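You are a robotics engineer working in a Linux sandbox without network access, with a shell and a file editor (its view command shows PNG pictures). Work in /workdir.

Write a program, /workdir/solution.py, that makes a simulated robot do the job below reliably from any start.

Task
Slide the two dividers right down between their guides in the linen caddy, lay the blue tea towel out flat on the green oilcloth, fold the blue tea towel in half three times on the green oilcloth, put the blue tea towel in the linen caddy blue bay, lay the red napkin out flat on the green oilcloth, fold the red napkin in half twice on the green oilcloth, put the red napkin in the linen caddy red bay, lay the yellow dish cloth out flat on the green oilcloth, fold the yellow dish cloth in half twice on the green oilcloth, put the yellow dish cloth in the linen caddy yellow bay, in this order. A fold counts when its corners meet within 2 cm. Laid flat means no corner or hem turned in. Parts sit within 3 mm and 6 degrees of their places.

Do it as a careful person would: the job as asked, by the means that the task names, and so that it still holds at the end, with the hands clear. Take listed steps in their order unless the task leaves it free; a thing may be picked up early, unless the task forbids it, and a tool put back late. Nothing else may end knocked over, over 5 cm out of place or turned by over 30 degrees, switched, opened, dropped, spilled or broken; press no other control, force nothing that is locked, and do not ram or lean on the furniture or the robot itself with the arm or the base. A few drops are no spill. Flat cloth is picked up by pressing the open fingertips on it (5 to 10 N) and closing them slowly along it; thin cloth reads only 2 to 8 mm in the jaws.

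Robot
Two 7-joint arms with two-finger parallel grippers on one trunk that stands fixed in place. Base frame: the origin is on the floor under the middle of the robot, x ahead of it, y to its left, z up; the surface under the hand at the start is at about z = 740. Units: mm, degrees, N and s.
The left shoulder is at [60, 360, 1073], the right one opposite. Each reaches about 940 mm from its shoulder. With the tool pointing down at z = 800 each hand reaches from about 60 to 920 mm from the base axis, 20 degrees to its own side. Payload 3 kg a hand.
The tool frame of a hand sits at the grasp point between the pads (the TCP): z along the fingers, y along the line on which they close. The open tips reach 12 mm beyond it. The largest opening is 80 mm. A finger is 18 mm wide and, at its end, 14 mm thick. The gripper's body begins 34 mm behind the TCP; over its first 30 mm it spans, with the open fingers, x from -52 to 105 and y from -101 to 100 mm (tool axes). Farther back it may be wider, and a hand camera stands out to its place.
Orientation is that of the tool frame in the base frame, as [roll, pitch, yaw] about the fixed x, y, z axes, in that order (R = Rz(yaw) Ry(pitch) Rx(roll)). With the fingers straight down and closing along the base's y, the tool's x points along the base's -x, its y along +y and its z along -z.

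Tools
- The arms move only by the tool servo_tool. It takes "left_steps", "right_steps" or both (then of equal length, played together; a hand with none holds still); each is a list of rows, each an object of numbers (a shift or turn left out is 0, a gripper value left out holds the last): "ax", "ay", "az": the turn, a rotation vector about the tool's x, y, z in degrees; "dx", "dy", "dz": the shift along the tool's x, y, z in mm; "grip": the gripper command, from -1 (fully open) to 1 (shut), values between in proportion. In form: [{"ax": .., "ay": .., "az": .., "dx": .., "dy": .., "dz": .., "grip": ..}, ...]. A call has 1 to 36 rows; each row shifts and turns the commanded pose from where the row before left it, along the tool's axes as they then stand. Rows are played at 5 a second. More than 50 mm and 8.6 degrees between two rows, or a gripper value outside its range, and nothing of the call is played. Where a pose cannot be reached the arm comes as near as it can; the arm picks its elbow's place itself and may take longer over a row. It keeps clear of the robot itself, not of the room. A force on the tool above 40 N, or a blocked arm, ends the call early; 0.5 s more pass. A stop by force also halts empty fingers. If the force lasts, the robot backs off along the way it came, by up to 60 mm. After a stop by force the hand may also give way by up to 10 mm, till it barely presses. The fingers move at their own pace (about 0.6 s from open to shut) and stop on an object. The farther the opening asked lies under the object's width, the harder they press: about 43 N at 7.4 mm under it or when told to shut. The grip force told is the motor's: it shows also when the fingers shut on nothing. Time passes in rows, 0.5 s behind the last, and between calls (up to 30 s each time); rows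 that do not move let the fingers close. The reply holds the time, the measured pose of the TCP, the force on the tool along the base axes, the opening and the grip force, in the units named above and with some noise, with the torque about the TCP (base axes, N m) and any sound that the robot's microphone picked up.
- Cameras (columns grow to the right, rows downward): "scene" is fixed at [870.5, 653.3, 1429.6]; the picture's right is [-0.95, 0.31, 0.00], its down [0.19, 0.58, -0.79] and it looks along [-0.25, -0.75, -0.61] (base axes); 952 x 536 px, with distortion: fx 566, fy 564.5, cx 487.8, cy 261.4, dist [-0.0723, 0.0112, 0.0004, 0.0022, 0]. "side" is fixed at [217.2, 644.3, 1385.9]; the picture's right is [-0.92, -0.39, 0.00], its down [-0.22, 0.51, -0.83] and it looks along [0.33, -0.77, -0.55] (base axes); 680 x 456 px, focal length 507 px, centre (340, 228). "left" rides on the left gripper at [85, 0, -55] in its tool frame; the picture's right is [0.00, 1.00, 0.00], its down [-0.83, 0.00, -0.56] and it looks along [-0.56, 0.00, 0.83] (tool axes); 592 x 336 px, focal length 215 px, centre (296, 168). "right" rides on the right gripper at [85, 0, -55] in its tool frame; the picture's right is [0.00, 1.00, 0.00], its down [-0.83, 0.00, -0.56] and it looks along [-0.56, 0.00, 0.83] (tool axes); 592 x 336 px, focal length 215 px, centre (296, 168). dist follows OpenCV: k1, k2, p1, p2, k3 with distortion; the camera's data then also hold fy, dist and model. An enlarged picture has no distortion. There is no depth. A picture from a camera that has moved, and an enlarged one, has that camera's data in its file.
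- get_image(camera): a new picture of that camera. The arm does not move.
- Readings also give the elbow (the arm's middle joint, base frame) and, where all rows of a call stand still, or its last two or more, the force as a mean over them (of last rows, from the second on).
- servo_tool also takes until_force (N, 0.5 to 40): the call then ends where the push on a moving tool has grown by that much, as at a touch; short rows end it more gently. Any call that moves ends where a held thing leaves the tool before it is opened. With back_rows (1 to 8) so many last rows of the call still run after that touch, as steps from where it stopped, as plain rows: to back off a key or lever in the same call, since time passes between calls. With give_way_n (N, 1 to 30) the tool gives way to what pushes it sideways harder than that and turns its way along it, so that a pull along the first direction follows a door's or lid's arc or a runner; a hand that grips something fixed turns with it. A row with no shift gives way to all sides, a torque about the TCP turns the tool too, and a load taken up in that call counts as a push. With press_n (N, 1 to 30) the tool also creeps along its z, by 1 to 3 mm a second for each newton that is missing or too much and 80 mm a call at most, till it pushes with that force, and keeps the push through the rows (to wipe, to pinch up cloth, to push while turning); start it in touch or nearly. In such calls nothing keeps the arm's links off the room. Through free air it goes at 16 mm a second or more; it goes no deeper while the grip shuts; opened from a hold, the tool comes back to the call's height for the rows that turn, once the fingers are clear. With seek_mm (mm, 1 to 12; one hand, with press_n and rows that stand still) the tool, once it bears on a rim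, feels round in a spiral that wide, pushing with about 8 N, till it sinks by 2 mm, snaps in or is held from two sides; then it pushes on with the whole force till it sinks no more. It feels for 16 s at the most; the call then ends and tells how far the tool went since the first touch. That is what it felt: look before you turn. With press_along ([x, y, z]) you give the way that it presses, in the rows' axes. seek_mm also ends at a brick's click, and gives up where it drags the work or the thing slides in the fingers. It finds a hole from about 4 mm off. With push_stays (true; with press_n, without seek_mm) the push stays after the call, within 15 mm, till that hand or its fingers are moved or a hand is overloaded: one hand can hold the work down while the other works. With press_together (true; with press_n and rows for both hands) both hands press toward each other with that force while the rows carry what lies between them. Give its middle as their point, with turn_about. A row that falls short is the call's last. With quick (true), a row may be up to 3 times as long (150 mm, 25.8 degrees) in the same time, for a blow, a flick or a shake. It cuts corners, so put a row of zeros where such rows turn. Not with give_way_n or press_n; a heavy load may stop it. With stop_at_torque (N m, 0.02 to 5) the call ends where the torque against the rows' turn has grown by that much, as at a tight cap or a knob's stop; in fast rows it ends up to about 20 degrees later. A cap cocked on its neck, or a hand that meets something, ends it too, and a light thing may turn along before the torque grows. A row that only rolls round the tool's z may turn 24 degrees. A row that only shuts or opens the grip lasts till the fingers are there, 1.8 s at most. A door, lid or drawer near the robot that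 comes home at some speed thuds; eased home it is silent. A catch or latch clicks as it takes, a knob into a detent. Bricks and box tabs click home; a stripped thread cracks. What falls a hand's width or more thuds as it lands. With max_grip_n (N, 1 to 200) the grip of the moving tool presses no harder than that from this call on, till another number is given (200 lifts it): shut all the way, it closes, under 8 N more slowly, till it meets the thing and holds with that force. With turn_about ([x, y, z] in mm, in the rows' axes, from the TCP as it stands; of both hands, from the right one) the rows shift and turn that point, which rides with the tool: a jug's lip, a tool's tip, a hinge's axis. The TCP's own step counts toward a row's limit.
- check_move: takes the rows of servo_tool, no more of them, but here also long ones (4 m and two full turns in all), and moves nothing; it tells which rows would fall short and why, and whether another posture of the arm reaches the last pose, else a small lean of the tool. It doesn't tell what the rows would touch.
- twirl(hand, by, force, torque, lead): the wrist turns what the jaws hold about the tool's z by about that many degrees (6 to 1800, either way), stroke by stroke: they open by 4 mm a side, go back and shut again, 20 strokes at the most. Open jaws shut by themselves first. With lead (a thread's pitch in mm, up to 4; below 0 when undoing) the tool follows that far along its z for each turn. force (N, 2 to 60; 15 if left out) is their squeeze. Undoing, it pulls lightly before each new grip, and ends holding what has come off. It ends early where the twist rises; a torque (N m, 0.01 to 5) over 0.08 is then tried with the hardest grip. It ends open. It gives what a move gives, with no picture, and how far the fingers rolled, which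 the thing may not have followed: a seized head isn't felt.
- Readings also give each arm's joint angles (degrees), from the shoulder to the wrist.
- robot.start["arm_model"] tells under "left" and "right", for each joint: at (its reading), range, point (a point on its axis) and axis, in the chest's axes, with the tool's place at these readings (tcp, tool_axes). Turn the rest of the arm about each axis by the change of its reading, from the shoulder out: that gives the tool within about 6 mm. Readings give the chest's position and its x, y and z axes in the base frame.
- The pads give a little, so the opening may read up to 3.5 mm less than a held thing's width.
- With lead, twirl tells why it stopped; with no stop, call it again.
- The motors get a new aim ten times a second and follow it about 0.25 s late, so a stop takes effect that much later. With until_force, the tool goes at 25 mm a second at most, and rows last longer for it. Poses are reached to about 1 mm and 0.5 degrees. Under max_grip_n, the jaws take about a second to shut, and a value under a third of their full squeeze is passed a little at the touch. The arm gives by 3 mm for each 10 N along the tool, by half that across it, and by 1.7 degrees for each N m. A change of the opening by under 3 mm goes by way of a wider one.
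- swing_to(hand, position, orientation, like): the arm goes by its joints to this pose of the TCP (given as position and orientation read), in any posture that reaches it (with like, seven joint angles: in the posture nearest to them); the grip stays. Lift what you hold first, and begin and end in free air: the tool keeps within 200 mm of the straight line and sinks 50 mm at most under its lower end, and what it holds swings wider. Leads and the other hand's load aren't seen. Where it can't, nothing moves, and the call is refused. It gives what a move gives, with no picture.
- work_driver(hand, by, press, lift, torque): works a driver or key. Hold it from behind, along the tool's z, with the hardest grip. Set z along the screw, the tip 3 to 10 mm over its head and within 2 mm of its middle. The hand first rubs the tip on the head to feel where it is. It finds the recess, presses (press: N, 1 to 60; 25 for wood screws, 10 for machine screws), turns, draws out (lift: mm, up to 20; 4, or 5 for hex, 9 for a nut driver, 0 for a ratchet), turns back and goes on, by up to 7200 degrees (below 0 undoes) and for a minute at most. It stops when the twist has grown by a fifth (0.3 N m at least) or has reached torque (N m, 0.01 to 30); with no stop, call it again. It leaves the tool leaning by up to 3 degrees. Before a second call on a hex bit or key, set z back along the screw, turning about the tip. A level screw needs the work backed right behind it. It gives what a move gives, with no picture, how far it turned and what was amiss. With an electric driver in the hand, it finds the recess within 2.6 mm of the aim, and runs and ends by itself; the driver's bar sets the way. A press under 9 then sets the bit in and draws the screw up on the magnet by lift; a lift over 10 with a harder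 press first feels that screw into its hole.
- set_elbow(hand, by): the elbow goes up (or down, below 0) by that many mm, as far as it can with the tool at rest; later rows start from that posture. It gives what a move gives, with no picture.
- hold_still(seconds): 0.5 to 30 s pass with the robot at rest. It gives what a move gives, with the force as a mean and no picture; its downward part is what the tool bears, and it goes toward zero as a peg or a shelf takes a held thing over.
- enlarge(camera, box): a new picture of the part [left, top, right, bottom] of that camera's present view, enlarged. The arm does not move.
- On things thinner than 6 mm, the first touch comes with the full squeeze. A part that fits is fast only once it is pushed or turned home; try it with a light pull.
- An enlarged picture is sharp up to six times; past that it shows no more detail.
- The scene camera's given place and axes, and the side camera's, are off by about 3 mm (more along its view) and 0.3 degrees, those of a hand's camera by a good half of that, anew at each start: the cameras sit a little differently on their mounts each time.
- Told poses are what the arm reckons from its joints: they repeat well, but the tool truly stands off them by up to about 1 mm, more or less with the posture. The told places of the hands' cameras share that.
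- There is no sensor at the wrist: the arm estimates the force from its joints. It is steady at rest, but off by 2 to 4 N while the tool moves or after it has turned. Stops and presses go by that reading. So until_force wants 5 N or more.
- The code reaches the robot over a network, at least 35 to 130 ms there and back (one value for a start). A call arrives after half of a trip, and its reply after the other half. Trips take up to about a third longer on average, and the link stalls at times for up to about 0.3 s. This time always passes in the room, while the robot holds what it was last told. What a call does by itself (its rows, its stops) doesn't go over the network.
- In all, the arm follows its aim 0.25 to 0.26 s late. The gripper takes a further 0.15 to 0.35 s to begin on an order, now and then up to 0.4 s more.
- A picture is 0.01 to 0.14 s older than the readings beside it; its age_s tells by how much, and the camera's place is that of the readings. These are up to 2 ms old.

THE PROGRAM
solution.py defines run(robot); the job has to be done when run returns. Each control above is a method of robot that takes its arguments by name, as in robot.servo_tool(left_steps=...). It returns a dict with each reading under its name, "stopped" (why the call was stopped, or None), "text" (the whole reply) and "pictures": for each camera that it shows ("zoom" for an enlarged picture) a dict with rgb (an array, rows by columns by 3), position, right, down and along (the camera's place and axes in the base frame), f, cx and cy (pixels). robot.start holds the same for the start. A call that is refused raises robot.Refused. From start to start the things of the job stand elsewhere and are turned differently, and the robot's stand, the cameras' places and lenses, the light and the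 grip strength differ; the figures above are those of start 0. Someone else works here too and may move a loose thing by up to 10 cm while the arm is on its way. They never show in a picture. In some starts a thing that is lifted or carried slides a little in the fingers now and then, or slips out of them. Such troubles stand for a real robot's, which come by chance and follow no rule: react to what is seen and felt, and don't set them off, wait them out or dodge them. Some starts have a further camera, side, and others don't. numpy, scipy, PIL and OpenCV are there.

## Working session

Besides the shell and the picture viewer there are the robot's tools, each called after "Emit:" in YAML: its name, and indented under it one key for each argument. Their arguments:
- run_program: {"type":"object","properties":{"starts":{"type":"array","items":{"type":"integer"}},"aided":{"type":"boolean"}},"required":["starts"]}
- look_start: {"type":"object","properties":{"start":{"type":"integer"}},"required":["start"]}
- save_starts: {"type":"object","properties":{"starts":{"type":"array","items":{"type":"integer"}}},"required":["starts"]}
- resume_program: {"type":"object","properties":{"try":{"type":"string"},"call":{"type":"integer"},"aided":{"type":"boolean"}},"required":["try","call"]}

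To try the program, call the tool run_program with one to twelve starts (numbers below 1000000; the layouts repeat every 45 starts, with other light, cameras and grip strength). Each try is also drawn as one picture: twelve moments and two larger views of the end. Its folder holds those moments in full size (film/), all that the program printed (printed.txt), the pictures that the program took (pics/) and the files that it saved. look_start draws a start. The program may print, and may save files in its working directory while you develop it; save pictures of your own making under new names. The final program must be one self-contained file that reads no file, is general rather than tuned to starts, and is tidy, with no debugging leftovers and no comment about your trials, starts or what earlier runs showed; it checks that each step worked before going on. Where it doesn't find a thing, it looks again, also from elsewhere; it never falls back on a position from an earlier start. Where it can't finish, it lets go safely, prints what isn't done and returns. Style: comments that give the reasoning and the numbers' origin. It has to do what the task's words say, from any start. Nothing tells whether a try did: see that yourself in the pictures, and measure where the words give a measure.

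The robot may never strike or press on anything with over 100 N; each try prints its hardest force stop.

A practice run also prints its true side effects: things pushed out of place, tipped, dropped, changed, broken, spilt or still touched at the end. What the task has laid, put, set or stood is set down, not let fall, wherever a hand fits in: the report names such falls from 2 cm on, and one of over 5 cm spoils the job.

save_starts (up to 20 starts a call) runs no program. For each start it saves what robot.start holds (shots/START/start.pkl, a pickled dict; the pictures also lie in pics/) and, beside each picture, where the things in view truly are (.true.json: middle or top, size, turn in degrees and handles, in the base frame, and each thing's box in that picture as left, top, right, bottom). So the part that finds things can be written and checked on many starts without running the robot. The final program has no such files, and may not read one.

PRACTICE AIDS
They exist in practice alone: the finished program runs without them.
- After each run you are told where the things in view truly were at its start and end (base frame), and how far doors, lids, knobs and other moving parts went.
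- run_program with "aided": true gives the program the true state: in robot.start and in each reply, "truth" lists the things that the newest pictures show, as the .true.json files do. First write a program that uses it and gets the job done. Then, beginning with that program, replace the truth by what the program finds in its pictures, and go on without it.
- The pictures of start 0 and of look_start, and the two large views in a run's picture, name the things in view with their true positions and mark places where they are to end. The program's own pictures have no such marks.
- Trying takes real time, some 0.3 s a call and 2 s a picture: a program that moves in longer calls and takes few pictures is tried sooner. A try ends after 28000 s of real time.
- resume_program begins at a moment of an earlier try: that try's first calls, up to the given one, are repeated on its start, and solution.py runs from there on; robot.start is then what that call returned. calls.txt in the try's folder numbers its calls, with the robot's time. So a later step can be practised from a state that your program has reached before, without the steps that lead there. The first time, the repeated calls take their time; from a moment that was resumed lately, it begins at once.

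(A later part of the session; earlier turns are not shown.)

```bash
cd /workdir; cat src/55_pinch.py src/80_job.py
```

```text
# ---------------------------------------------------------------------------------------------
# Taking hold of cloth, and letting go of it
# ---------------------------------------------------------------------------------------------

# stance: with the open tips just over the cloth; jaws: their opening; sense: +1 or -1 for the
# side, across the yaw, of the finger that is on the cloth's inner side.
Grasp = namedtuple("Grasp", "stance jaws sense cost")


def inner_way(stance, sense):
    return sense * left_of(toward(stance.yaw))


def skimming(stance, gap, clearance):
    """The stance at the height where its lowest finger tip clears the table by so much."""
    tips = stance.carry([[x, y, 12] for x in (-7, 7) for y in (-gap / 2 - 11, gap / 2 + 11)])
    return stance.moved(UP * (TABLE + clearance - tips[:, 2].min()))


# Where both hands work on one line: the middle between them, the heading from the right hand to the
# left one, their distance, and how far their fingers lean toward each other.
Span = namedtuple("Span", "centre line width splay")


def facing(span, z, back=0.0):
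    """Both hands on a line, their cameras outward; the fingers lean `back` across it."""
    way = toward(span.line)
    return {hand: Stance(at(span.centre + SIDE[hand] * way * span.width / 2, z), span.line - 180 * (hand == "left"),
                         back * left_of(way) - SIDE[hand] * way * span.splay) for hand in HANDS}


class Pincher:
    """A pinch draws the cloth between the finger tips up into a loop. Cloth keeps a sharp crease,
    so the loop is undone as it was made, by pressing the tips down and opening them."""

    def __init__(self, bench):
        self.bench, self.arms = bench, bench.arms
        self.senses = {"left": 1, "right": -1}      # of each hand's last grasp

    def grasps(self, hand, hold, sight, thickness=LAYER):
        """The ways in which a hand can pinch a hold, the easiest first."""
        easy = heading(outward(hand, hold.xy)) - SIDE[hand] * 35
        found = []
        for off in (0, 20, -20, 40, -40, 60, -60):
            way = turned(hold.inward, off)
            centre = hold.xy + hold.inward * (hold.tail + hold.jaws / 2)
            if abs(off) > hold.slack or sight.room(centre + np.outer((-1, 0, 1), way * (hold.jaws / 2 + 7))) < 13:
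                continue
            for sense in (1, -1):
                yaw = wrap(heading(way) - 90 * sense, easy)
                for pitch in (0, 10, -10, 20, -20):
                    stance = skimming(Stance(at(centre, TOUCH), yaw, pitch * toward(yaw)), hold.jaws, thickness)
                    if self.bench.fits(hand, stance) and self.bench.fits(hand, stance.moved(way * hold.jaws / 2)):
                        found.append(Grasp(stance, hold.jaws, sense, abs(off) / 25 + abs(yaw - easy) / 90 + abs(pitch) / 12))
                        break
        return sorted(found, key=lambda grasp: grasp.cost)

    def bear_down(self, touching, gap, press):
        """Presses at these stances, and leaves the hands' aim there. The arms give like springs,
        so their lag behind the aim tells the force; the joints' own estimate of it, and with that
        the tool's press mode, is erratic where a forearm stands upright."""
        aims = each(touching, lambda stance: stance.moved(-UP * GIVE * press))
        now = self.arms.stances(aims)
        stopped = self.arms.play({hand: [now[hand].blend(aim, share) for share in (0.3, 0.48, 0.64, 0.8, 1)]
                                  for hand, aim in aims.items()}, gap)
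        now = self.arms.stances(aims)
        lacking = {hand: GIVE * press - (0.0 if stopped else now[hand].spot[2] - aims[hand].spot[2]) for hand in aims}
        say('bear', [f'z{now[h].spot[2] - 752:.1f} lack{lacking[h]:.1f} f{self.arms.force(h)[2]}' for h in aims])   #DBG
        if max(map(abs, lacking.values())) > 0.3 * GIVE * press:
            self.arms.play({hand: [now[hand].moved(-UP * lacking[hand] * share) for share in (0.5, 1)] for hand in aims}, gap)

    def work_jaws(self, hands, start, gaps, draw=0.0):
        """Changes the opening from `start` through `gaps` while pressing. The hands shift so that
        the inner fingers stand still, or else go outward by `draw` in all; if those moved inward,
        two hands would pull the cloth out of each other's jaws."""
        now = self.arms.stances(hands)
        shifts = (start - np.array(gaps)) / 2 - np.linspace(0, draw, len(gaps))
        return self.arms.play({hand: [now[hand].moved(inner_way(now[hand], self.senses[hand]) * shift) for shift in shifts]
                               for hand in hands}, gaps)

    def close(self, grasps, jaws, press):
        """Closes slowly at first, while the cloth begins to buckle."""
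        self.bear_down(each(grasps, lambda grasp: grasp.stance), jaws, press)
        self.senses.update(each(grasps, lambda grasp: grasp.sense))
        stopped = self.work_jaws(grasps, jaws, jaws * vec(0.92, 0.84, 0.76, 0.68, 0.59, 0.5, 0.39, 0.25, 0, 0))
        if stopped:
            self.arms.grip(grasps, [0, 0])
        say('pinch', jaws, [f"{h[0]} z{self.arms.stance(h).spot[2] - 752:.1f} g{self.arms.gap(h)} f{self.arms.force(h)[2]}" for h in grasps])   #DBG

    def undo(self, hands, jaws):
        """Eases the jaws, presses and opens them, which draws the loops out flat, and rises."""
        self.arms.move(each(self.arms.stances(hands), lambda stance: skimming(stance, 0, 11)), speed=80)
        self.bear_down(each(self.arms.stances(hands), lambda stance: skimming(stance, 8, LAYER)), 8, 9)
        self.work_jaws(hands, 8, np.interp(range(8), (-1, 5), (8, jaws)), 10)
        self.arms.move(each(self.arms.stances(hands), lambda stance: stance.moved(UP * 25)), speed=120, gap=jaws)

    def stroke(self, hand, start, stance, sense, reach, thickness=LAYER):
        """One finger pins the cloth behind `start`. The other, which a lean of 3.5 degrees keeps just
        clear of it, opens outward by `reach` and lays down what stands up or is turned in."""
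        inner = inner_way(stance, sense)
        shut = skimming(Stance(at(start + 14 * inner, TOUCH), stance.yaw, stance.lean - 3.5 * inner), 0, thickness)
        over = {hand: eased_reach(hand, shut.level(self.bench.CRUISE - 30)), OTHER[hand]: self.bench.aside(OTHER[hand])}
        self.arms.follow(self.arms.route([(over, 550), ({hand: shut.moved(UP * 25)}, 300), ({hand: shut.moved(UP * 3)}, 100)]), 0)
        self.bear_down({hand: shut}, 0, 6)
        self.senses[hand] = sense
        self.work_jaws([hand], 0, np.r_[np.linspace(0, reach, int(reach / 7) + 2)[1:], reach, reach])
        self.arms.move({hand: eased_reach(hand, self.arms.stance(hand).moved(UP * 60))}, speed=250)

    def holding(self, hand):
        return 0.9 < self.arms.gap(hand) < 25

    def make_room(self, cloth, sight):
        """If another cloth reaches into the room that this one and the fingers need, the shut left
        fingers press on its tip and slide it off to the left. Tells whether that was needed."""
        limit = self.bench.middle[1] + cloth.length / 2 + 26
        x, y = (sight.others - self.bench.middle).T
        others = sight.others[(sight.others[:, 1] < limit) & (y > 0) & (np.abs(x) < self.bench.half[0] - 20)]
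        if len(others) < 60:
            return False
        lowest = others[others[:, 1].argmin()]
        # Pressed on its very tip, a heap would only be rolled up there.
        tip = sight.others[np.linalg.norm(sight.others - lowest, axis=1) < 55].mean(0)
        tip = sight.others[np.linalg.norm(sight.others - tip, axis=1).argmin()]
        stance = Stance(at(tip, TOUCH), -90)
        dbg_draw({'left': stance}, 'shove')                                                 #DBG
        self.arms.move({"right": self.bench.aside("right")}, {"left": stance.level(self.bench.CRUISE)}, {"left": stance.moved(UP * 25)}, gap=0)
        self.arms.feel("left", stance.moved(-UP * 3), 5)
        pressing = self.arms.stance("left").moved(-UP * 1.0)
        self.arms.move({"left": pressing.moved(vec(0, limit + 30 - lowest[1]))}, speed=120)
        return True

    def approach(self, grasps, jaws):
        """The last stretch slants outward, so that a hem that stands up is laid out and not in."""
        low = each(grasps, lambda grasp: grasp.stance.moved(UP * 4))
        near = each(grasps, lambda grasp: grasp.stance.moved(at(inner_way(grasp.stance, grasp.sense) * 10, 26)))
        over = {hand: eased_reach(hand, stance.level(self.bench.CRUISE)) for hand, stance in near.items()}
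        self.arms.follow(self.arms.route([(over, 550), (near, 350), (low, 80)]), jaws)

    def pinch(self, grasps, press=10):
        """Takes hold, and returns the opening that it began with. Shut on nothing, the jaws read
        0; at 6 mm or more, the cloth stands edgewise between them and will not bear a pull."""
        jaws = max(grasp.jaws for grasp in grasps.values())
        self.approach(grasps, jaws)
        self.close(grasps, jaws, press)
        first = [self.arms.gap(h) for h in grasps]                                          #DBG
        jammed = [hand for hand in grasps if self.arms.gap(hand) > 6]
        if jammed:
            self.arms.follow({hand: [self.arms.stance(hand).moved(UP * 5)] * 4 for hand in jammed})
        second = [self.arms.gap(h) for h in grasps]                                         #DBG
        again = {hand: grasp._replace(stance=grasp.stance.moved(inner_way(grasp.stance, grasp.sense) * 6))
                 for hand, grasp in grasps.items() if not self.holding(hand)}
        if again:
            self.arms.move(each(self.arms.stances(again), lambda stance: stance.moved(UP * 25)), speed=150)
            self.arms.follow(self.arms.route([(each(again, lambda grasp: grasp.stance.moved(UP * rise)), 120)
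                                              for rise in (25, 25, 25, 4)]), jaws + 10)
            self.close(again, jaws + 10, press + 2)
        rec('pinch', jaws=jaws, first=first, second=second, last=[self.arms.gap(h) for h in grasps])   #DBG
        if not all(map(self.holding, grasps)):
            raise Trouble("the pinch missed")
        return jaws

    def trail(self, cloth, hand, jaws):
        """Lifts the cloth by the one hand that holds it and trails it across the oilcloth."""
        drop = 0.9 * math.hypot(cloth.length, cloth.width) - 25
        start = self.bench.middle + (90, SIDE[hand] * 175)
        end = self.bench.middle + (-70, -SIDE[hand] * 105)
        yaw = wrap(heading(start - end) - 90 * self.senses[hand], heading(outward(hand, end)) - SIDE[hand] * 35)
        yaw = heading(outward(hand, end)) + SIDE[hand] * np.clip(roll_of(hand, Stance(at(end, TOUCH), yaw)), -150, 75)
        # It goes straight up if the arm can, so as not to brush other things.
        now = self.arms.stance(hand)
        ways = [eased_reach(hand, now.moved((start - now.xy) * share).level(TABLE + 0.9 * drop), 20) for share in (0, 0.25, 0.5, 0.75, 1)]
        self.arms.glide({hand: next((up for up in ways if FOLDED + 20 < span_of(hand, up) < STRETCHED), ways[-1])}, 1.4)
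        for spot, seconds in ((at(start, TABLE + drop), 1.6), (at(end, TOUCH + 25), 2.2)):
            self.arms.glide({hand: eased_reach(hand, Stance(spot, yaw), 20)}, seconds)
        self.undo([hand], jaws)

    def let_go(self, cloth):
        """Ends a move that went wrong: what a hand still holds aloft is laid on the oilcloth first."""
        for hand in 2 * HANDS:
            if self.holding(hand) and self.arms.stance(hand).spot[2] > TOUCH + 20:
                try:
                    other = OTHER[hand]
                    self.arms.grip([other], [JAWS])
                    clear = self.arms.stance(other).moved(vec(0, SIDE[other] * 30, 50))
                    self.arms.move({other: eased_reach(other, clear)}, {other: self.bench.aside(other)})
                    self.trail(cloth, hand, JAWS)
                except Trouble as trouble:
                    say('LETGO', trouble)                                                   #DBG
                    continue
        self.arms.grip(HANDS, [JAWS])

    # ----- both hands side by side

    def abreast(self, yaws, x, z, width, lean=0.0):
        """Both hands side by side over the oilcloth, their cameras outward. Next to the caddy
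        the right hand leans, which lifts its camera over the rim."""
        stances = {}
        for hand in HANDS:
            # Right of the oilcloth is the caddy; on its left the other cloths may reach onto it.
            y = self.bench.middle[1] - 8 + SIDE[hand] * width / 2
            aslant = -12.0 * np.clip((self.bench.caddy_edge + 135 - y) / 15, 0, 1)
            stances[hand] = Stance(vec(x, y, z), yaws[hand], (lean, aslant))
            if span_of(hand, stances[hand]) > STRETCHED - 12:
                stances[hand] = eased_reach(hand, stances[hand])
        return stances

    def leaning_back(self, place, least):
        """Near the robot the fingers have to lean back, and the hands' bodies then hang lower.
        place(degrees) gives the stances; they are raised as far as the table and the caddy ask."""
        spare = np.interp(place(0)["right"].spot[2], (TOUCH + 40, TOUCH + 150), (10, 60))
        back = next((back for back in range(least, 44, 3) if span_of("right", place(back)["right"]) > FOLDED + spare), 44)
        rim = np.vstack([stance.carry(HAND_RIM) for stance in place(back).values()])
        rise = max(0.0, (self.bench.floor_under(rim) - rim[:, 2]).max())
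        return each(place(back), lambda stance: stance.moved(UP * rise))

    def over_edge(self, place, top, skim, hanging, least):
        """The legs that lower a hanging hem behind the table's near edge and draw it over that:
        set down from above, a curled corner would be tucked under, but so it arrives level and is
        stroked open. place(x, z, degrees) gives the stances."""
        return [(self.leaning_back(lambda back: place(self.bench.table_edge + x, z, back), least), 220)
                for x, z in ((-28, top), (-28, top - 55), (20, max(skim + 10, top - 130)),
                             (max(70, hanging / 2), skim), (hanging + 17, skim))]

    def swoop(self, stances, jaws):
        """Brings both hands from their lookouts to just over these stances on one line."""
        middle = (stances["left"].xy + stances["right"].xy) / 2
        wide = each(stances, lambda stance: stance.moved(unit(stance.xy - middle) * 40).level(self.bench.CRUISE + 40))
        start = self.arms.stances()
        self.arms.trace(lambda share: self.wheeled(start, wide, share), 1.6, jaws)
        self.arms.follow(self.arms.route([(each(stances, lambda stance: stance.moved(UP * rise)), speed)
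                                          for rise, speed in ((26, 300), (4, 80))]), jaws)

    @staticmethod
    def wheeled(start, goal, share):
        """Between two places of both hands, turning about their middle so that they keep apart."""
        stances = {hand: start[hand].blend(goal[hand], share) for hand in HANDS}
        old, new = (ends["left"].xy - ends["right"].xy for ends in (start, goal))
        line = toward(heading(old) + wrap(heading(new) - heading(old)) * share)
        line *= np.interp(share, (0, 1), (np.linalg.norm(old), np.linalg.norm(new)))
        middle = (stances["left"].xy + stances["right"].xy) / 2
        return {hand: eased_reach(hand, stance.moved(middle + SIDE[hand] * line / 2 - stance.xy))
                for hand, stance in stances.items()}



# ---------------------------------------------------------------------------------------------
# The job
# ---------------------------------------------------------------------------------------------

def put_away(bench, cloth, attempts=8):
    """Lays one cloth flat, folds it and stows it; whatever spoils a fold starts it over."""
    spreader, folder = Spreader(bench), Folder(bench)
    for _ in range(attempts):
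        sight = spreader.lay_flat(cloth, ROUNDS)
        rec('flat', name=cloth.colour)                                                      #DBG
        folder.over_caddy = False
        try:
            folder.fold(cloth, sight)
            bench.find_bays([cloth.colour])
            return folder.stow(cloth, folder.bring_in(cloth))
        except Trouble as trouble:
            say('REDO', trouble); rec('redo', name=cloth.colour, why=str(trouble), opt=D.opt)   #DBG
            folder.let_go(cloth)
            if folder.over_caddy:
                spreader.rescue(cloth)
    raise Trouble(f"the {cloth.name} could not be folded neatly")
```

```bash
cd /workdir; cat src/60_spread.py
```

```text
# ---------------------------------------------------------------------------------------------
# Laying a cloth out flat
# ---------------------------------------------------------------------------------------------

class Spreader(Pincher):
    """Cloth is always trailed toward the outer finger. The other way, it would turn over about
    the pinch, and the held hem would end rolled in."""

    def __init__(self, bench):
        super().__init__(bench)
        self.chance = np.random.default_rng(0)      # varies the choice when one keeps failing
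        self.last_holds = []

    # ----- with one hand

    def drape(self, cloth, sight, hands=HANDS, noise=0.2):
        """Lifts the cloth by one tip and trails it across the oilcloth: that draws it out, with a
        corner at the trailing end, and gives two hands room to work."""
        choices = []
        for vertex, hand in itertools.product(sight.vertices, hands):
            # Off the oilcloth, only the side of a heap that faces it is known to be free.
            beyond = max(0.0, vertex.xy[1] - max(sight.ring[:, 1].mean() + 30, self.bench.middle[1] + self.bench.half[1]))
            for grasp in self.grasps(hand, tip_hold(vertex), sight)[:1]:
                worth = 2 * squareness(vertex) - vertex.angle / 90 - 0.3 * grasp.cost - beyond / 5
                choices.append((worth + self.chance.normal(0, noise), hand, grasp))
        if not choices or max(choice[0] for choice in choices) < -4:
            depth = ndimage.distance_transform_edt(sight.mask)
            inside = sight.grid.xy[np.unravel_index(depth.argmax(), depth.shape)]
            choices = [(-grasp.cost, hand, grasp) for hand in hands for angle in (0, 90)
                       for grasp in self.grasps(hand, Hold(inside, toward(angle), 40, -25, 50), sight)[:1]]
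        if not choices:
            raise Trouble(f"the {cloth.name} is out of reach")
        _, hand, grasp = max(choices, key=lambda choice: choice[0])
        dbg_draw({hand: grasp}, 'drape')                                                    #DBG
        self.arms.move({OTHER[hand]: self.bench.aside(OTHER[hand])}, speed=550)
        self.trail(cloth, hand, self.pinch({hand: grasp}))
        self.last_holds = []

    # ----- with two hands

    @staticmethod
    def hanging_yaws(stances):
        """The yaws that keep both holds untwisted once the hands are abreast, as far as the hands'
        bodies allow, and how many degrees are left over."""
        twist = wrap(90 - heading(stances["left"].xy - stances["right"].xy))
        wanted = {hand: SIDE[hand] * (stance.yaw + twist) for hand, stance in stances.items()}
        least = 45 if dist(stances["left"].xy, stances["right"].xy) > 240 else 70
        yaws = {hand: float(np.clip(yaw, -180 + least, -least)) for hand, yaw in wanted.items()}
        return ({hand: SIDE[hand] * yaws[hand] for hand in HANDS},
                sum(abs(yaws[hand] - wanted[hand]) for hand in HANDS))

    def workable(self, grasps):
        """Whether the arms stay apart on the way to these grasps, in them and on the way up."""
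        down = each(grasps, lambda grasp: grasp.stance)
        shut = each(grasps, lambda grasp: grasp.stance.moved(inner_way(grasp.stance, grasp.sense) * grasp.jaws / 2))
        if min(room_between(down), room_between(shut)) < 24:
            return False
        aloft = self.abreast(self.hanging_yaws(shut)[0], self.bench.middle[0], TOUCH + 300,
                             dist(shut["left"].xy, shut["right"].xy))
        ways = [{hand: self.bench.lookout(hand).blend(down[hand].level(self.bench.CRUISE), share) for hand in HANDS}
                for share in (0.5, 0.75)] + [self.wheeled(shut, aloft, share) for share in (0.33, 0.66, 1)]
        return min(map(room_between, ways)) > 14

    def choose(self, pairs, sight, noise):
        """The best pair that the hands can take, with their grasps, or None."""
        best, best_worth = None, 0.0
        ranked = sorted(((pair.worth + self.chance.normal(0, noise), pair) for pair in pairs), key=lambda p: -p[0])
        for worth, pair in ranked[:14]:
            if worth < best_worth:
                break
            choices = []
            for left, right in (pair.holds, pair.holds[::-1]):
                twist = abs(wrap(90 - heading(left.xy - right.xy)))
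                if twist < 115:
                    for both in itertools.product(self.grasps("left", left, sight)[:7], self.grasps("right", right, sight)[:7]):
                        # Abreast, the hands face each other: their outer fingers must be on one side.
                        if both[0].sense != both[1].sense:
                            grasps = dict(zip(HANDS, both))
                            wring = self.hanging_yaws(each(grasps, lambda grasp: grasp.stance))[1]
                            cost = both[0].cost + both[1].cost + twist / 60 + wring / 30 + 4 * bool(pair.hem and both[1].sense > 0)
                            choices.append((worth - 0.02 * cost, grasps))
            for worth, grasps in sorted(choices, key=lambda choice: -choice[0])[:14]:
                if worth > best_worth and self.workable(grasps):
                    best, best_worth = (pair, grasps), worth
        return best

    def spread(self, cloth, pair, grasps, open_wide):
        """Lifts the cloth by two holds, pulls it taut and trails it onto the oilcloth."""
        middle, half = self.bench.middle, self.bench.half
        jaws = self.pinch(grasps)
        held = self.arms.stances()
        yaws = self.hanging_yaws(held)[0]
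        way = grasps["right"].sense
        width = dist(held["left"].xy, held["right"].xy)
        taken = jaws + max(hold.tail for hold in pair.holds)

        def hanging_length():
            if pair.hem:
                return cloth.length + cloth.width - pair.hem - taken
            # The wider the holds are apart, the nearer they are to a diagonal, and the less hangs.
            return float(np.clip(cloth.length + cloth.width - width - 2 * taken + 20, 0.72 * cloth.width, cloth.length))

        up = {hand: eased_reach(hand, stance.moved(UP * 110)) for hand, stance in held.items()}
        self.arms.glide(up, 0.8)
        top = TOUCH + hanging_length() + 45
        aloft = self.abreast(yaws, middle[0] + 20, top, width - 4)
        self.arms.trace(lambda share: self.wheeled(up, aloft, share), 1.8)
        # The hands part till the cloth pulls back, and no farther than the oilcloth has room for.
        widest = min(pair.hem - 20 if pair.hem else math.hypot(cloth.length, cloth.width), 2 * half[1] - 60)
        if widest > width:
            taut = self.abreast(yaws, middle[0] + 20, top, widest)
            self.arms.play(self.arms.route([(taut, 40)]), until_force=6)
        say('taut', [(self.arms.gap(h), self.arms.state[h + '_grasp_force']) for h in HANDS], round(dist(*[s.xy for s in self.arms.stances().values()])))   #DBG
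        if not all(map(self.holding, HANDS)):
            raise Trouble("the cloth slipped out")
        width = dist(*[stance.xy for stance in self.arms.stances().values()]) - 4
        length = hanging_length()
        top = TOUCH + length + 15
        over_edge = way < 0 and open_wide and pair.hem
        end_z = TOUCH + (30 if over_edge else 22)

        def placed(x, z):
            return self.leaning_back(lambda back: self.abreast(yaws, x, z, width, -back), 0)

        if way > 0:
            # The stand may reach 25 mm over the oilcloth's far edge.
            last = middle[0] + min(half[0] - 50 - taken, (length - taken) / 2 + 5)
            legs = self.over_edge(lambda x, z, back: self.abreast(yaws, x, z, width, -back), top + 20, TOUCH + 36, min(length, 270), 0)
            self.arms.glide(legs[0][0], 1.6)
            self.arms.follow(self.arms.route(legs[1:] + [(placed(last, end_z), 150)]))
        else:
            # With no edge to draw it over, the hem meets the table at a shallow angle and is drawn on.
            last = max(middle[0] - 15 - (length - taken) / 2, middle[0] - half[0] + taken + 25)
            if over_edge:
                last = self.bench.table_edge + 5
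            first = min(last + length + 55, middle[0] + half[0] + 10)
            self.arms.glide(self.abreast(yaws, first, top, width), 1.3)
            self.arms.trace(lambda share: placed(first + (last - first) * share,
                                                 np.interp(share, (0, 0.22, 1), (top, top - 42, end_z))), 1.8)
        self.last_holds = [stance.xy for stance in self.arms.stances().values()]
        D.opt.update(way=way, edge=bool(over_edge), laid=own(cloth.name))                   #DBG
        if over_edge:
            self.work_jaws(HANDS, 3, [30, 55, 55])
        else:
            self.undo(HANDS, jaws)

    # ----- sliding, which leaves no crease

    def drag(self, hands, span, *goals):
        """Presses shut fingers on the cloth with about 10 N, and takes it with them through the
        goals, each a middle and a heading for the line between the hands."""
        def touching(centre, line, splay):
            stances = facing(Span(centre, line, span.width, splay), TOUCH)
            return {hand: skimming(eased_reach(hand, stances[hand], 14), 0, LAYER) for hand in hands}

        way = [(span.centre, span.line)]
        for centre, line in goals:
            old_centre, old_line = way[-1]
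            shares = np.linspace(0, 1, 3 + int(max(dist(centre, old_centre) / 24, abs(line - old_line) / 8)))[1:]
            way += [(old_centre + (centre - old_centre) * share, old_line + (line - old_line) * share) for share in shares]
        splay = 0
        if len(hands) == 2:
            splay = next((splay for splay in range(0, 16, 3)
                          if min(room_between(touching(*place, splay)) for place in way) > 10), 15)
            self.swoop(touching(*way[0], splay), 0)
        else:
            self.arms.move({OTHER[hands[0]]: self.bench.aside(OTHER[hands[0]])},
                           *[each(touching(*way[0], 0), lambda stance: stance.moved(UP * rise)) for rise in (100, 25, 8)], speed=300, gap=0)
        depths = [-2.0, -0.6, 0.6, 1.8] + [GIVE * 10] * len(way)
        stations = [each(touching(*place, splay), lambda stance: stance.moved(-UP * depth)) for place, depth in zip(4 * way[:1] + way, depths)]
        self.arms.follow({hand: [station[hand] for station in stations] for hand in hands})
        self.last_holds = [way[-1][0] + turned(xy - span.centre, way[-1][1] - span.line) for xy in self.last_holds]

    def draw_in(self, sight):
        """Slides a cloth that hangs over the table's edge back onto the oilcloth, by its far end."""
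        inner = sight.grid.xy[ndimage.distance_transform_edt(sight.mask) > min(24, sight.area / 1000)]
        inner = inner[np.abs(inner[:, 1] - self.bench.middle[1]) < 135]
        if not len(inner):
            return False
        left, right = (inner[(inner @ (1, SIDE[hand] * 0.8)).argmax()] for hand in HANDS)
        both = left[1] - right[1] > max(150, 1.5 * abs(left[0] - right[0]))
        far = inner[inner[:, 0].argmax()]
        span = Span((left + right) / 2, heading(left - right), dist(left, right), 0) if both else Span(far, 90, 0, 0)
        shift = vec(min(125, self.bench.middle[0] + self.bench.half[0] - 45 - sight.ring[:, 0].max()),
                    np.clip(self.bench.middle[1] - 5 - (sight.ring[:, 1].min() + sight.ring[:, 1].max()) / 2, -30, 30))
        if shift[0] < 30:
            return False
        dbg_draw(facing(span, TOUCH), 'in')                                                 #DBG
        self.drag(HANDS if both else ["left" if far[1] > 0 else "right"], span, (span.centre + shift, span.line))
        return True

    def wipe(self, frame, flap):
        """Pushes the near hem over the table's edge and draws it back, twice. What was tucked under,
        as far in as `flap`, falls open there and is stroked flat by the edge."""
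        overhang = np.clip(flap + 50, 70, 115)
        out, inset, depth = frame.normals[NEAR], overhang + 35, frame.lengths[[LEFT, RIGHT]].max()
        span = Span(frame.along(NEAR, [0.5])[0] - out * inset, wrap(heading(out) - 90, 90), min(frame.lengths[NEAR] - 50, 270), 0)
        brink = vec(self.bench.table_edge + 35, self.bench.middle[1] - 2)
        home = vec(self.bench.middle[0] - 10 - depth / 2 + inset, brink[1])
        dbg_draw(facing(span, TOUCH), 'wipe')                                               #DBG
        self.drag(HANDS, span, *[(centre, 90) for centre in (brink, brink, brink + (overhang, 0), brink, brink, home)])
        self.last_holds = []

    def rotate(self, frame, sense, quarters):
        """Turns the cloth by quarters, anticlockwise if `sense` is 1, where its corners sweep clear
        of the caddy and the stand."""
        pivot = self.bench.middle - ((50, 10) if quarters == 1 else (70, -4))
        across = wrap(heading(frame.normals[LEFT]), 90)
        span = Span(frame.centre, across - 45 * sense, 0.98 * frame.lengths.min(), 0)
        dbg_draw(facing(span, TOUCH), 'rot')                                                #DBG
        for quarter in range(quarters):
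            if quarter:
                self.arms.move(each(self.arms.stances(), lambda stance: stance.moved(UP * 60)), speed=200)
                span = span._replace(centre=pivot, line=90 - 45 * sense)
            goals = [(pivot, span.line), (pivot, 90 + 45 * sense), (self.bench.middle - (25, 4), 90 + 45 * sense)]
            self.drag(HANDS, span, *(goals[1:2] if quarters == 1 else goals[quarter:quarter + 2]))

    def centre(self, frame):
        """Slides a cloth that comes close to the oilcloth's rim to its middle. Tells whether it did."""
        if (np.abs(frame.corners - self.bench.middle) < self.bench.half - (4, 7)).all():
            return False
        span = Span(frame.centre, wrap(heading(frame.normals[LEFT]), 90), 230, 0)
        dbg_draw(facing(span, TOUCH), 'mid')                                                #DBG
        self.drag(HANDS, span, (self.bench.middle - (15, 0), 90))
        return True

    # ----- smoothing

    def brush(self, sight, strokes):
        for start, end in sorted(strokes, key=lambda stroke: -stroke[1][1]):
            way, jaws = unit(end - start), min(dist(start, end), 76.0)
            choices = [(grasp.cost + 0.5 * (SIDE[hand] * (end[1] - self.bench.middle[1]) < 0), hand, grasp) for hand in HANDS
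                       for grasp in self.grasps(hand, Hold(start - 14 * way, -way, 20, -jaws, jaws), sight)]
            if choices:
                _, hand, grasp = min(choices, key=lambda choice: choice[0])
                self.stroke(hand, start, grasp.stance, grasp.sense, jaws)

    @staticmethod
    def flaws(cloth, frame):
        """The strokes that would lay down what is missing from the outline, with how much that is.
        A flap reaches as far in from its crease as the outline misses."""
        found = []
        for corner, missing in zip(frame.corners, frame.missing(frame.corners)):
            if missing > 8:
                way = unit(corner - frame.centre)
                found.append((missing, corner - way * (2 * missing + 14), corner + way * 4))
        wanted = (cloth.length, cloth.width) if frame.lengths[0] > frame.lengths[1] else (cloth.width, cloth.length)
        for side, normal in enumerate(frame.normals):
            depth, point = frame.dent(side)
            if depth > 10:
                found.append((depth, point - normal * (2 * depth + 14), point + normal * 4))
            # A side that is too short has a hem turned in, or standing, at one of its ends.
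            short = wanted[side % 2] - frame.lengths[side]
            if short > 15:
                for end, way in zip(frame.along(side, (0, 1)), (-left_of(normal), left_of(normal))):
                    found.append((short, end - way * (short + 14) - normal * 16, end + way * (short + 4) - normal * 16))
        return found

    @staticmethod
    def side_pairs(cloth, frame, last_holds):
        """For a cloth that lies nearly open: its sides, the soundest first."""
        missing = frame.missing(frame.corners)
        pairs = []
        for side, normal in enumerate(frame.normals):
            hem = min(cloth.length, cloth.width, key=lambda size: abs(size - frame.lengths[side]))
            if hem != cloth.length:
                continue
            ends = missing[[side, (side + 1) % 4]]
            holds = []
            for corner, gone, way in zip(frame.along(side, (0, 1)), ends, (left_of(normal), -left_of(normal))):
                point = corner + way * (13 + 1.3 * max(0.0, gone - 8))
                while frame.missing([point])[0] > 1 and dist(point, corner) < 150:
                    point = point - normal * 2
                holds.append(Hold(point, -normal, 0, TAIL, JAWS))
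            worth = 1.3 + 0.1 * abs(normal[0]) - 0.008 * (ends.sum() + frame.dent(side)[0])
            # What the last pinches left is best mended by letting it hang from the opposite side.
            if last_holds:
                worth -= 0.2 * unit(np.mean(last_holds, axis=0) - frame.centre) @ normal
            pairs.append(Pair(worth, holds, hem))
        return pairs

    def crimp(self, sight, corner, way):
        """A corner that was once turned over curls up again however often it is smoothed. So it is
        stroked out, bent the other way by a pinch, and opened. `way` leads into the cloth."""
        choices = [(grasp.cost + 0.5 * (SIDE[hand] * (corner[1] - self.bench.middle[1]) < 0), hand, grasp) for hand in HANDS
                   for grasp in self.grasps(hand, Hold(corner, way, 20, 9, JAWS), sight)]
        if choices:
            _, hand, grasp = min(choices, key=lambda choice: choice[0])
            dbg_draw({hand: grasp}, 'crimp')                                                #DBG
            stations = [{hand: eased_reach(hand, grasp.stance.moved(at(way * 44, rise)))} for rise in (100, 30, 4)]
            stations[0][OTHER[hand]] = self.bench.aside(OTHER[hand])
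            self.arms.follow(self.arms.route(list(zip(stations + [{hand: grasp.stance.moved(UP * 3)}], (550, 350, 120, 80)))), JAWS)
            self.close({hand: grasp}, JAWS, 10)
            self.undo([hand], JAWS + 6)
        return bool(choices)

    def mend(self, cloth, sight, frame, flaws, tried):
        """One step toward opening what is turned in, without lifting the cloth. Returns its name, or None."""
        missing = frame.missing(frame.corners)
        standing = (sight.parallax(frame.corners) > 2.6) & (missing > 7.5)
        if tried[-1:] == ["wipe"]:
            standing[2:] |= missing[2:] > 8         # what is still turned in there lies on top
        if standing.any() and tried.count("crimp") < 3:
            ways = [unit(-frame.normals[k] - frame.normals[k - 1]) for k in range(4)]
            if any([self.crimp(sight, frame.corners[k], ways[k]) for k in np.flatnonzero(standing)]):
                return "crimp"
        under = (missing > 8) & ~standing | (missing > 16)
        short = [(cloth.length, cloth.width)[side % 2] - frame.lengths[side] for side in range(4)]
        # The hem that hung free in the last spreading is the sound one, as a rule.
        held = [bool(self.last_holds) and unit(np.mean(self.last_holds, axis=0) - frame.centre) @ normal > 0.5
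                for normal in frame.normals]
        hems = [frame.dent(side)[0] > 10 or max(short[side - 1], short[side - 3]) > 15 and not held[side - 2]
                for side in range(4)]
        if (hems[NEAR] or under[2:].any()) and tried[-1:] != ["wipe"] and tried.count("wipe") < 3:
            self.wipe(frame, max(1.45 * missing[2:].max(), short[LEFT], short[RIGHT], 2 * frame.dent(NEAR)[0]))
            return "wipe"
        square = cloth.length == cloth.width
        if tried.count("rotate") < 1 + 2 * square and (under[:2].any() or hems[FAR] or square and (hems[LEFT] or hems[RIGHT])):
            self.rotate(frame, 1 if under[1] or hems[LEFT] else -1, 2 - square)
            return "rotate"
        if flaws and "brush" not in tried:
            dbg_draw({}, 'brush', flaws)                                                    #DBG
            self.brush(sight, [flaw[1:] for flaw in flaws])
            return "brush"
        return None

    def lay_flat(self, cloth, rounds=30):
        """Returns the sight of the cloth once it lies flat on the oilcloth."""
        tried, relaid, best_share, stuck, shoves, mendable = [], 0, 0.0, 0, 0, 45
        self.last_holds = []
        for _ in range(rounds):
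            try:
                sight = self.bench.look(cloth)
                if sight and (sight.ring[:, 0] < self.bench.table_edge + 7).sum() > 30 and self.draw_in(sight):
                    continue
                if sight is None or (np.abs(sight.grid.xy[sight.mask] - self.bench.middle) > self.bench.half + 15).any(-1).mean() > 0.3:
                    self.fetch(cloth)
                    continue
                if shoves < 3:
                    shoves += 1
                    if self.make_room(cloth, sight):
                        continue
                    shoves -= 1
                share = sight.area / (cloth.length * cloth.width)
                stuck = 0 if share > min(best_share + 0.05, 0.75) else stuck + 1
                best_share = max(share, best_share)
                pairs = pairs_of(sight.ring, sight.vertices, cloth, self.last_holds)
                if share > 0.75:
                    frame = Frame(sight.ring)
                    flaws = self.flaws(cloth, frame)
                    lengthwise = cloth.length == cloth.width or frame.lengths[0] > frame.lengths[1]
                    worst = max([0.0] + [flaw[0] for flaw in flaws])
                    dbg_frame(frame, flaws)                                                 #DBG
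                    if worst < mendable and lengthwise and share > 0.82:
                        if tried.count("centre") < 3 and self.centre(frame):
                            tried.append("centre")
                            continue
                        step = self.mend(cloth, sight, frame, flaws, tried)
                        if step:
                            tried.append(step)
                            continue
                    if worst < 12 and lengthwise and frame.skew < 26 and share > 0.94:
                        dbg_draw({}, 'FLAT'); closeup(self.bench, sight, 'c')               #DBG
                        return sight
                    mendable = 75 if lengthwise and share > 0.85 else mendable
                    relaid += 2 if tried else 1
                    pairs = self.side_pairs(cloth, frame, self.last_holds) + [pair._replace(worth=pair.worth - 0.3) for pair in pairs]
                    # What has outlasted all that is held in by its crease; the cloth is shaken up anew.
                    if relaid > 5:
                        pairs, relaid, mendable = [], 0, 45
                tried = []
                choice = self.choose(pairs, sight, 0.02 + 0.03 * stuck) if stuck < 4 and share > 0.28 or stuck == 1 else None
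                if choice:
                    dbg_draw(choice[1], f"{'A' if choice[0].hem else 'D'}{choice[0].worth:.2f}")   #DBG
                    self.spread(cloth, *choice, share > 0.58)
                else:
                    self.drape(cloth, sight, noise=0.2 + 0.2 * stuck)
                    best_share = 0.0
            except Trouble as trouble:
                say('TROUBLE', trouble); D.opt['trouble'] = str(trouble)[:60]               #DBG
                self.let_go(cloth)
                self.last_holds = []
        raise Trouble(f"the {cloth.name} could not be laid flat")

    def fetch(self, cloth):
        """Finds a cloth that lies beside the oilcloth, and drapes it over that."""
        middle, half = self.bench.middle, self.bench.half
        places = [middle + offset for offset in ((40, half[1] + 90), (-90, half[1] + 160), (200, half[1] + 140), (half[0] + 60, 0))]
        for _ in range(8):
            place = places.pop(0)
            hand = "left" if place[1] > -60 else "right"
            self.arms.move({OTHER[hand]: self.bench.aside(OTHER[hand]), hand: eased_reach(hand, viewpoint(place, 450, 0, 20))}, gap=80)
            sight = self.bench.see(cloth, [hand], place, TABLE + 8)
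            if sight and dist(sight.ring.mean(0), place) < 60:
                return self.drape(cloth, sight, [hand])
            if sight:
                places.insert(0, sight.ring.mean(0))
            if not places:
                break
        raise Trouble(f"the {cloth.name} was not found")


    def rescue(self, cloth):
        """Takes a cloth that has fallen into the caddy back to the oilcloth: by a part that shows in
        another bay, else from its own. The fingers keep clear of the dividers and walls."""
        for shift in (0, 40, -40, 0, 20):
            sight = self.bench.look(cloth)
            if sight and sight.area > 0.07 * cloth.length * cloth.width and sight.room(sight.ring.mean(0)) > 40:
                return
            try:
                self.arms.move({"left": self.bench.aside("left")})
                grid, mask = self.bench.astray_in_caddy(cloth)
                depth = ndimage.distance_transform_edt(mask)
                depth *= np.any([in_bay(bay, grid.xy, vec(-18, -42)) for bay in self.bench.bays.values()], axis=0)
                place = (grid.xy[np.unravel_index(depth.argmax(), depth.shape)] if depth.max() > 12
                         else self.bench.bays[cloth.colour].centre + (0, shift))
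                stance = eased_reach("right", Stance(at(place, FLOOR + 12)))
                self.arms.move({"right": eased_reach("right", stance.moved(UP * 110))}, {"right": stance.moved(UP * 55)}, gap=66)
                self.arms.feel("right", stance, 10)
                self.arms.grip(["right"], [50, 35, 20, 0, 0])
                say('rescue', place, depth.max(), self.arms.stance('right').spot, self.arms.gap('right'))   #DBG
                if self.holding("right"):
                    self.trail(cloth, "right", JAWS)
            except Trouble as trouble:
                say('RESCUE', trouble)                                                      #DBG
                self.let_go(cloth)
```

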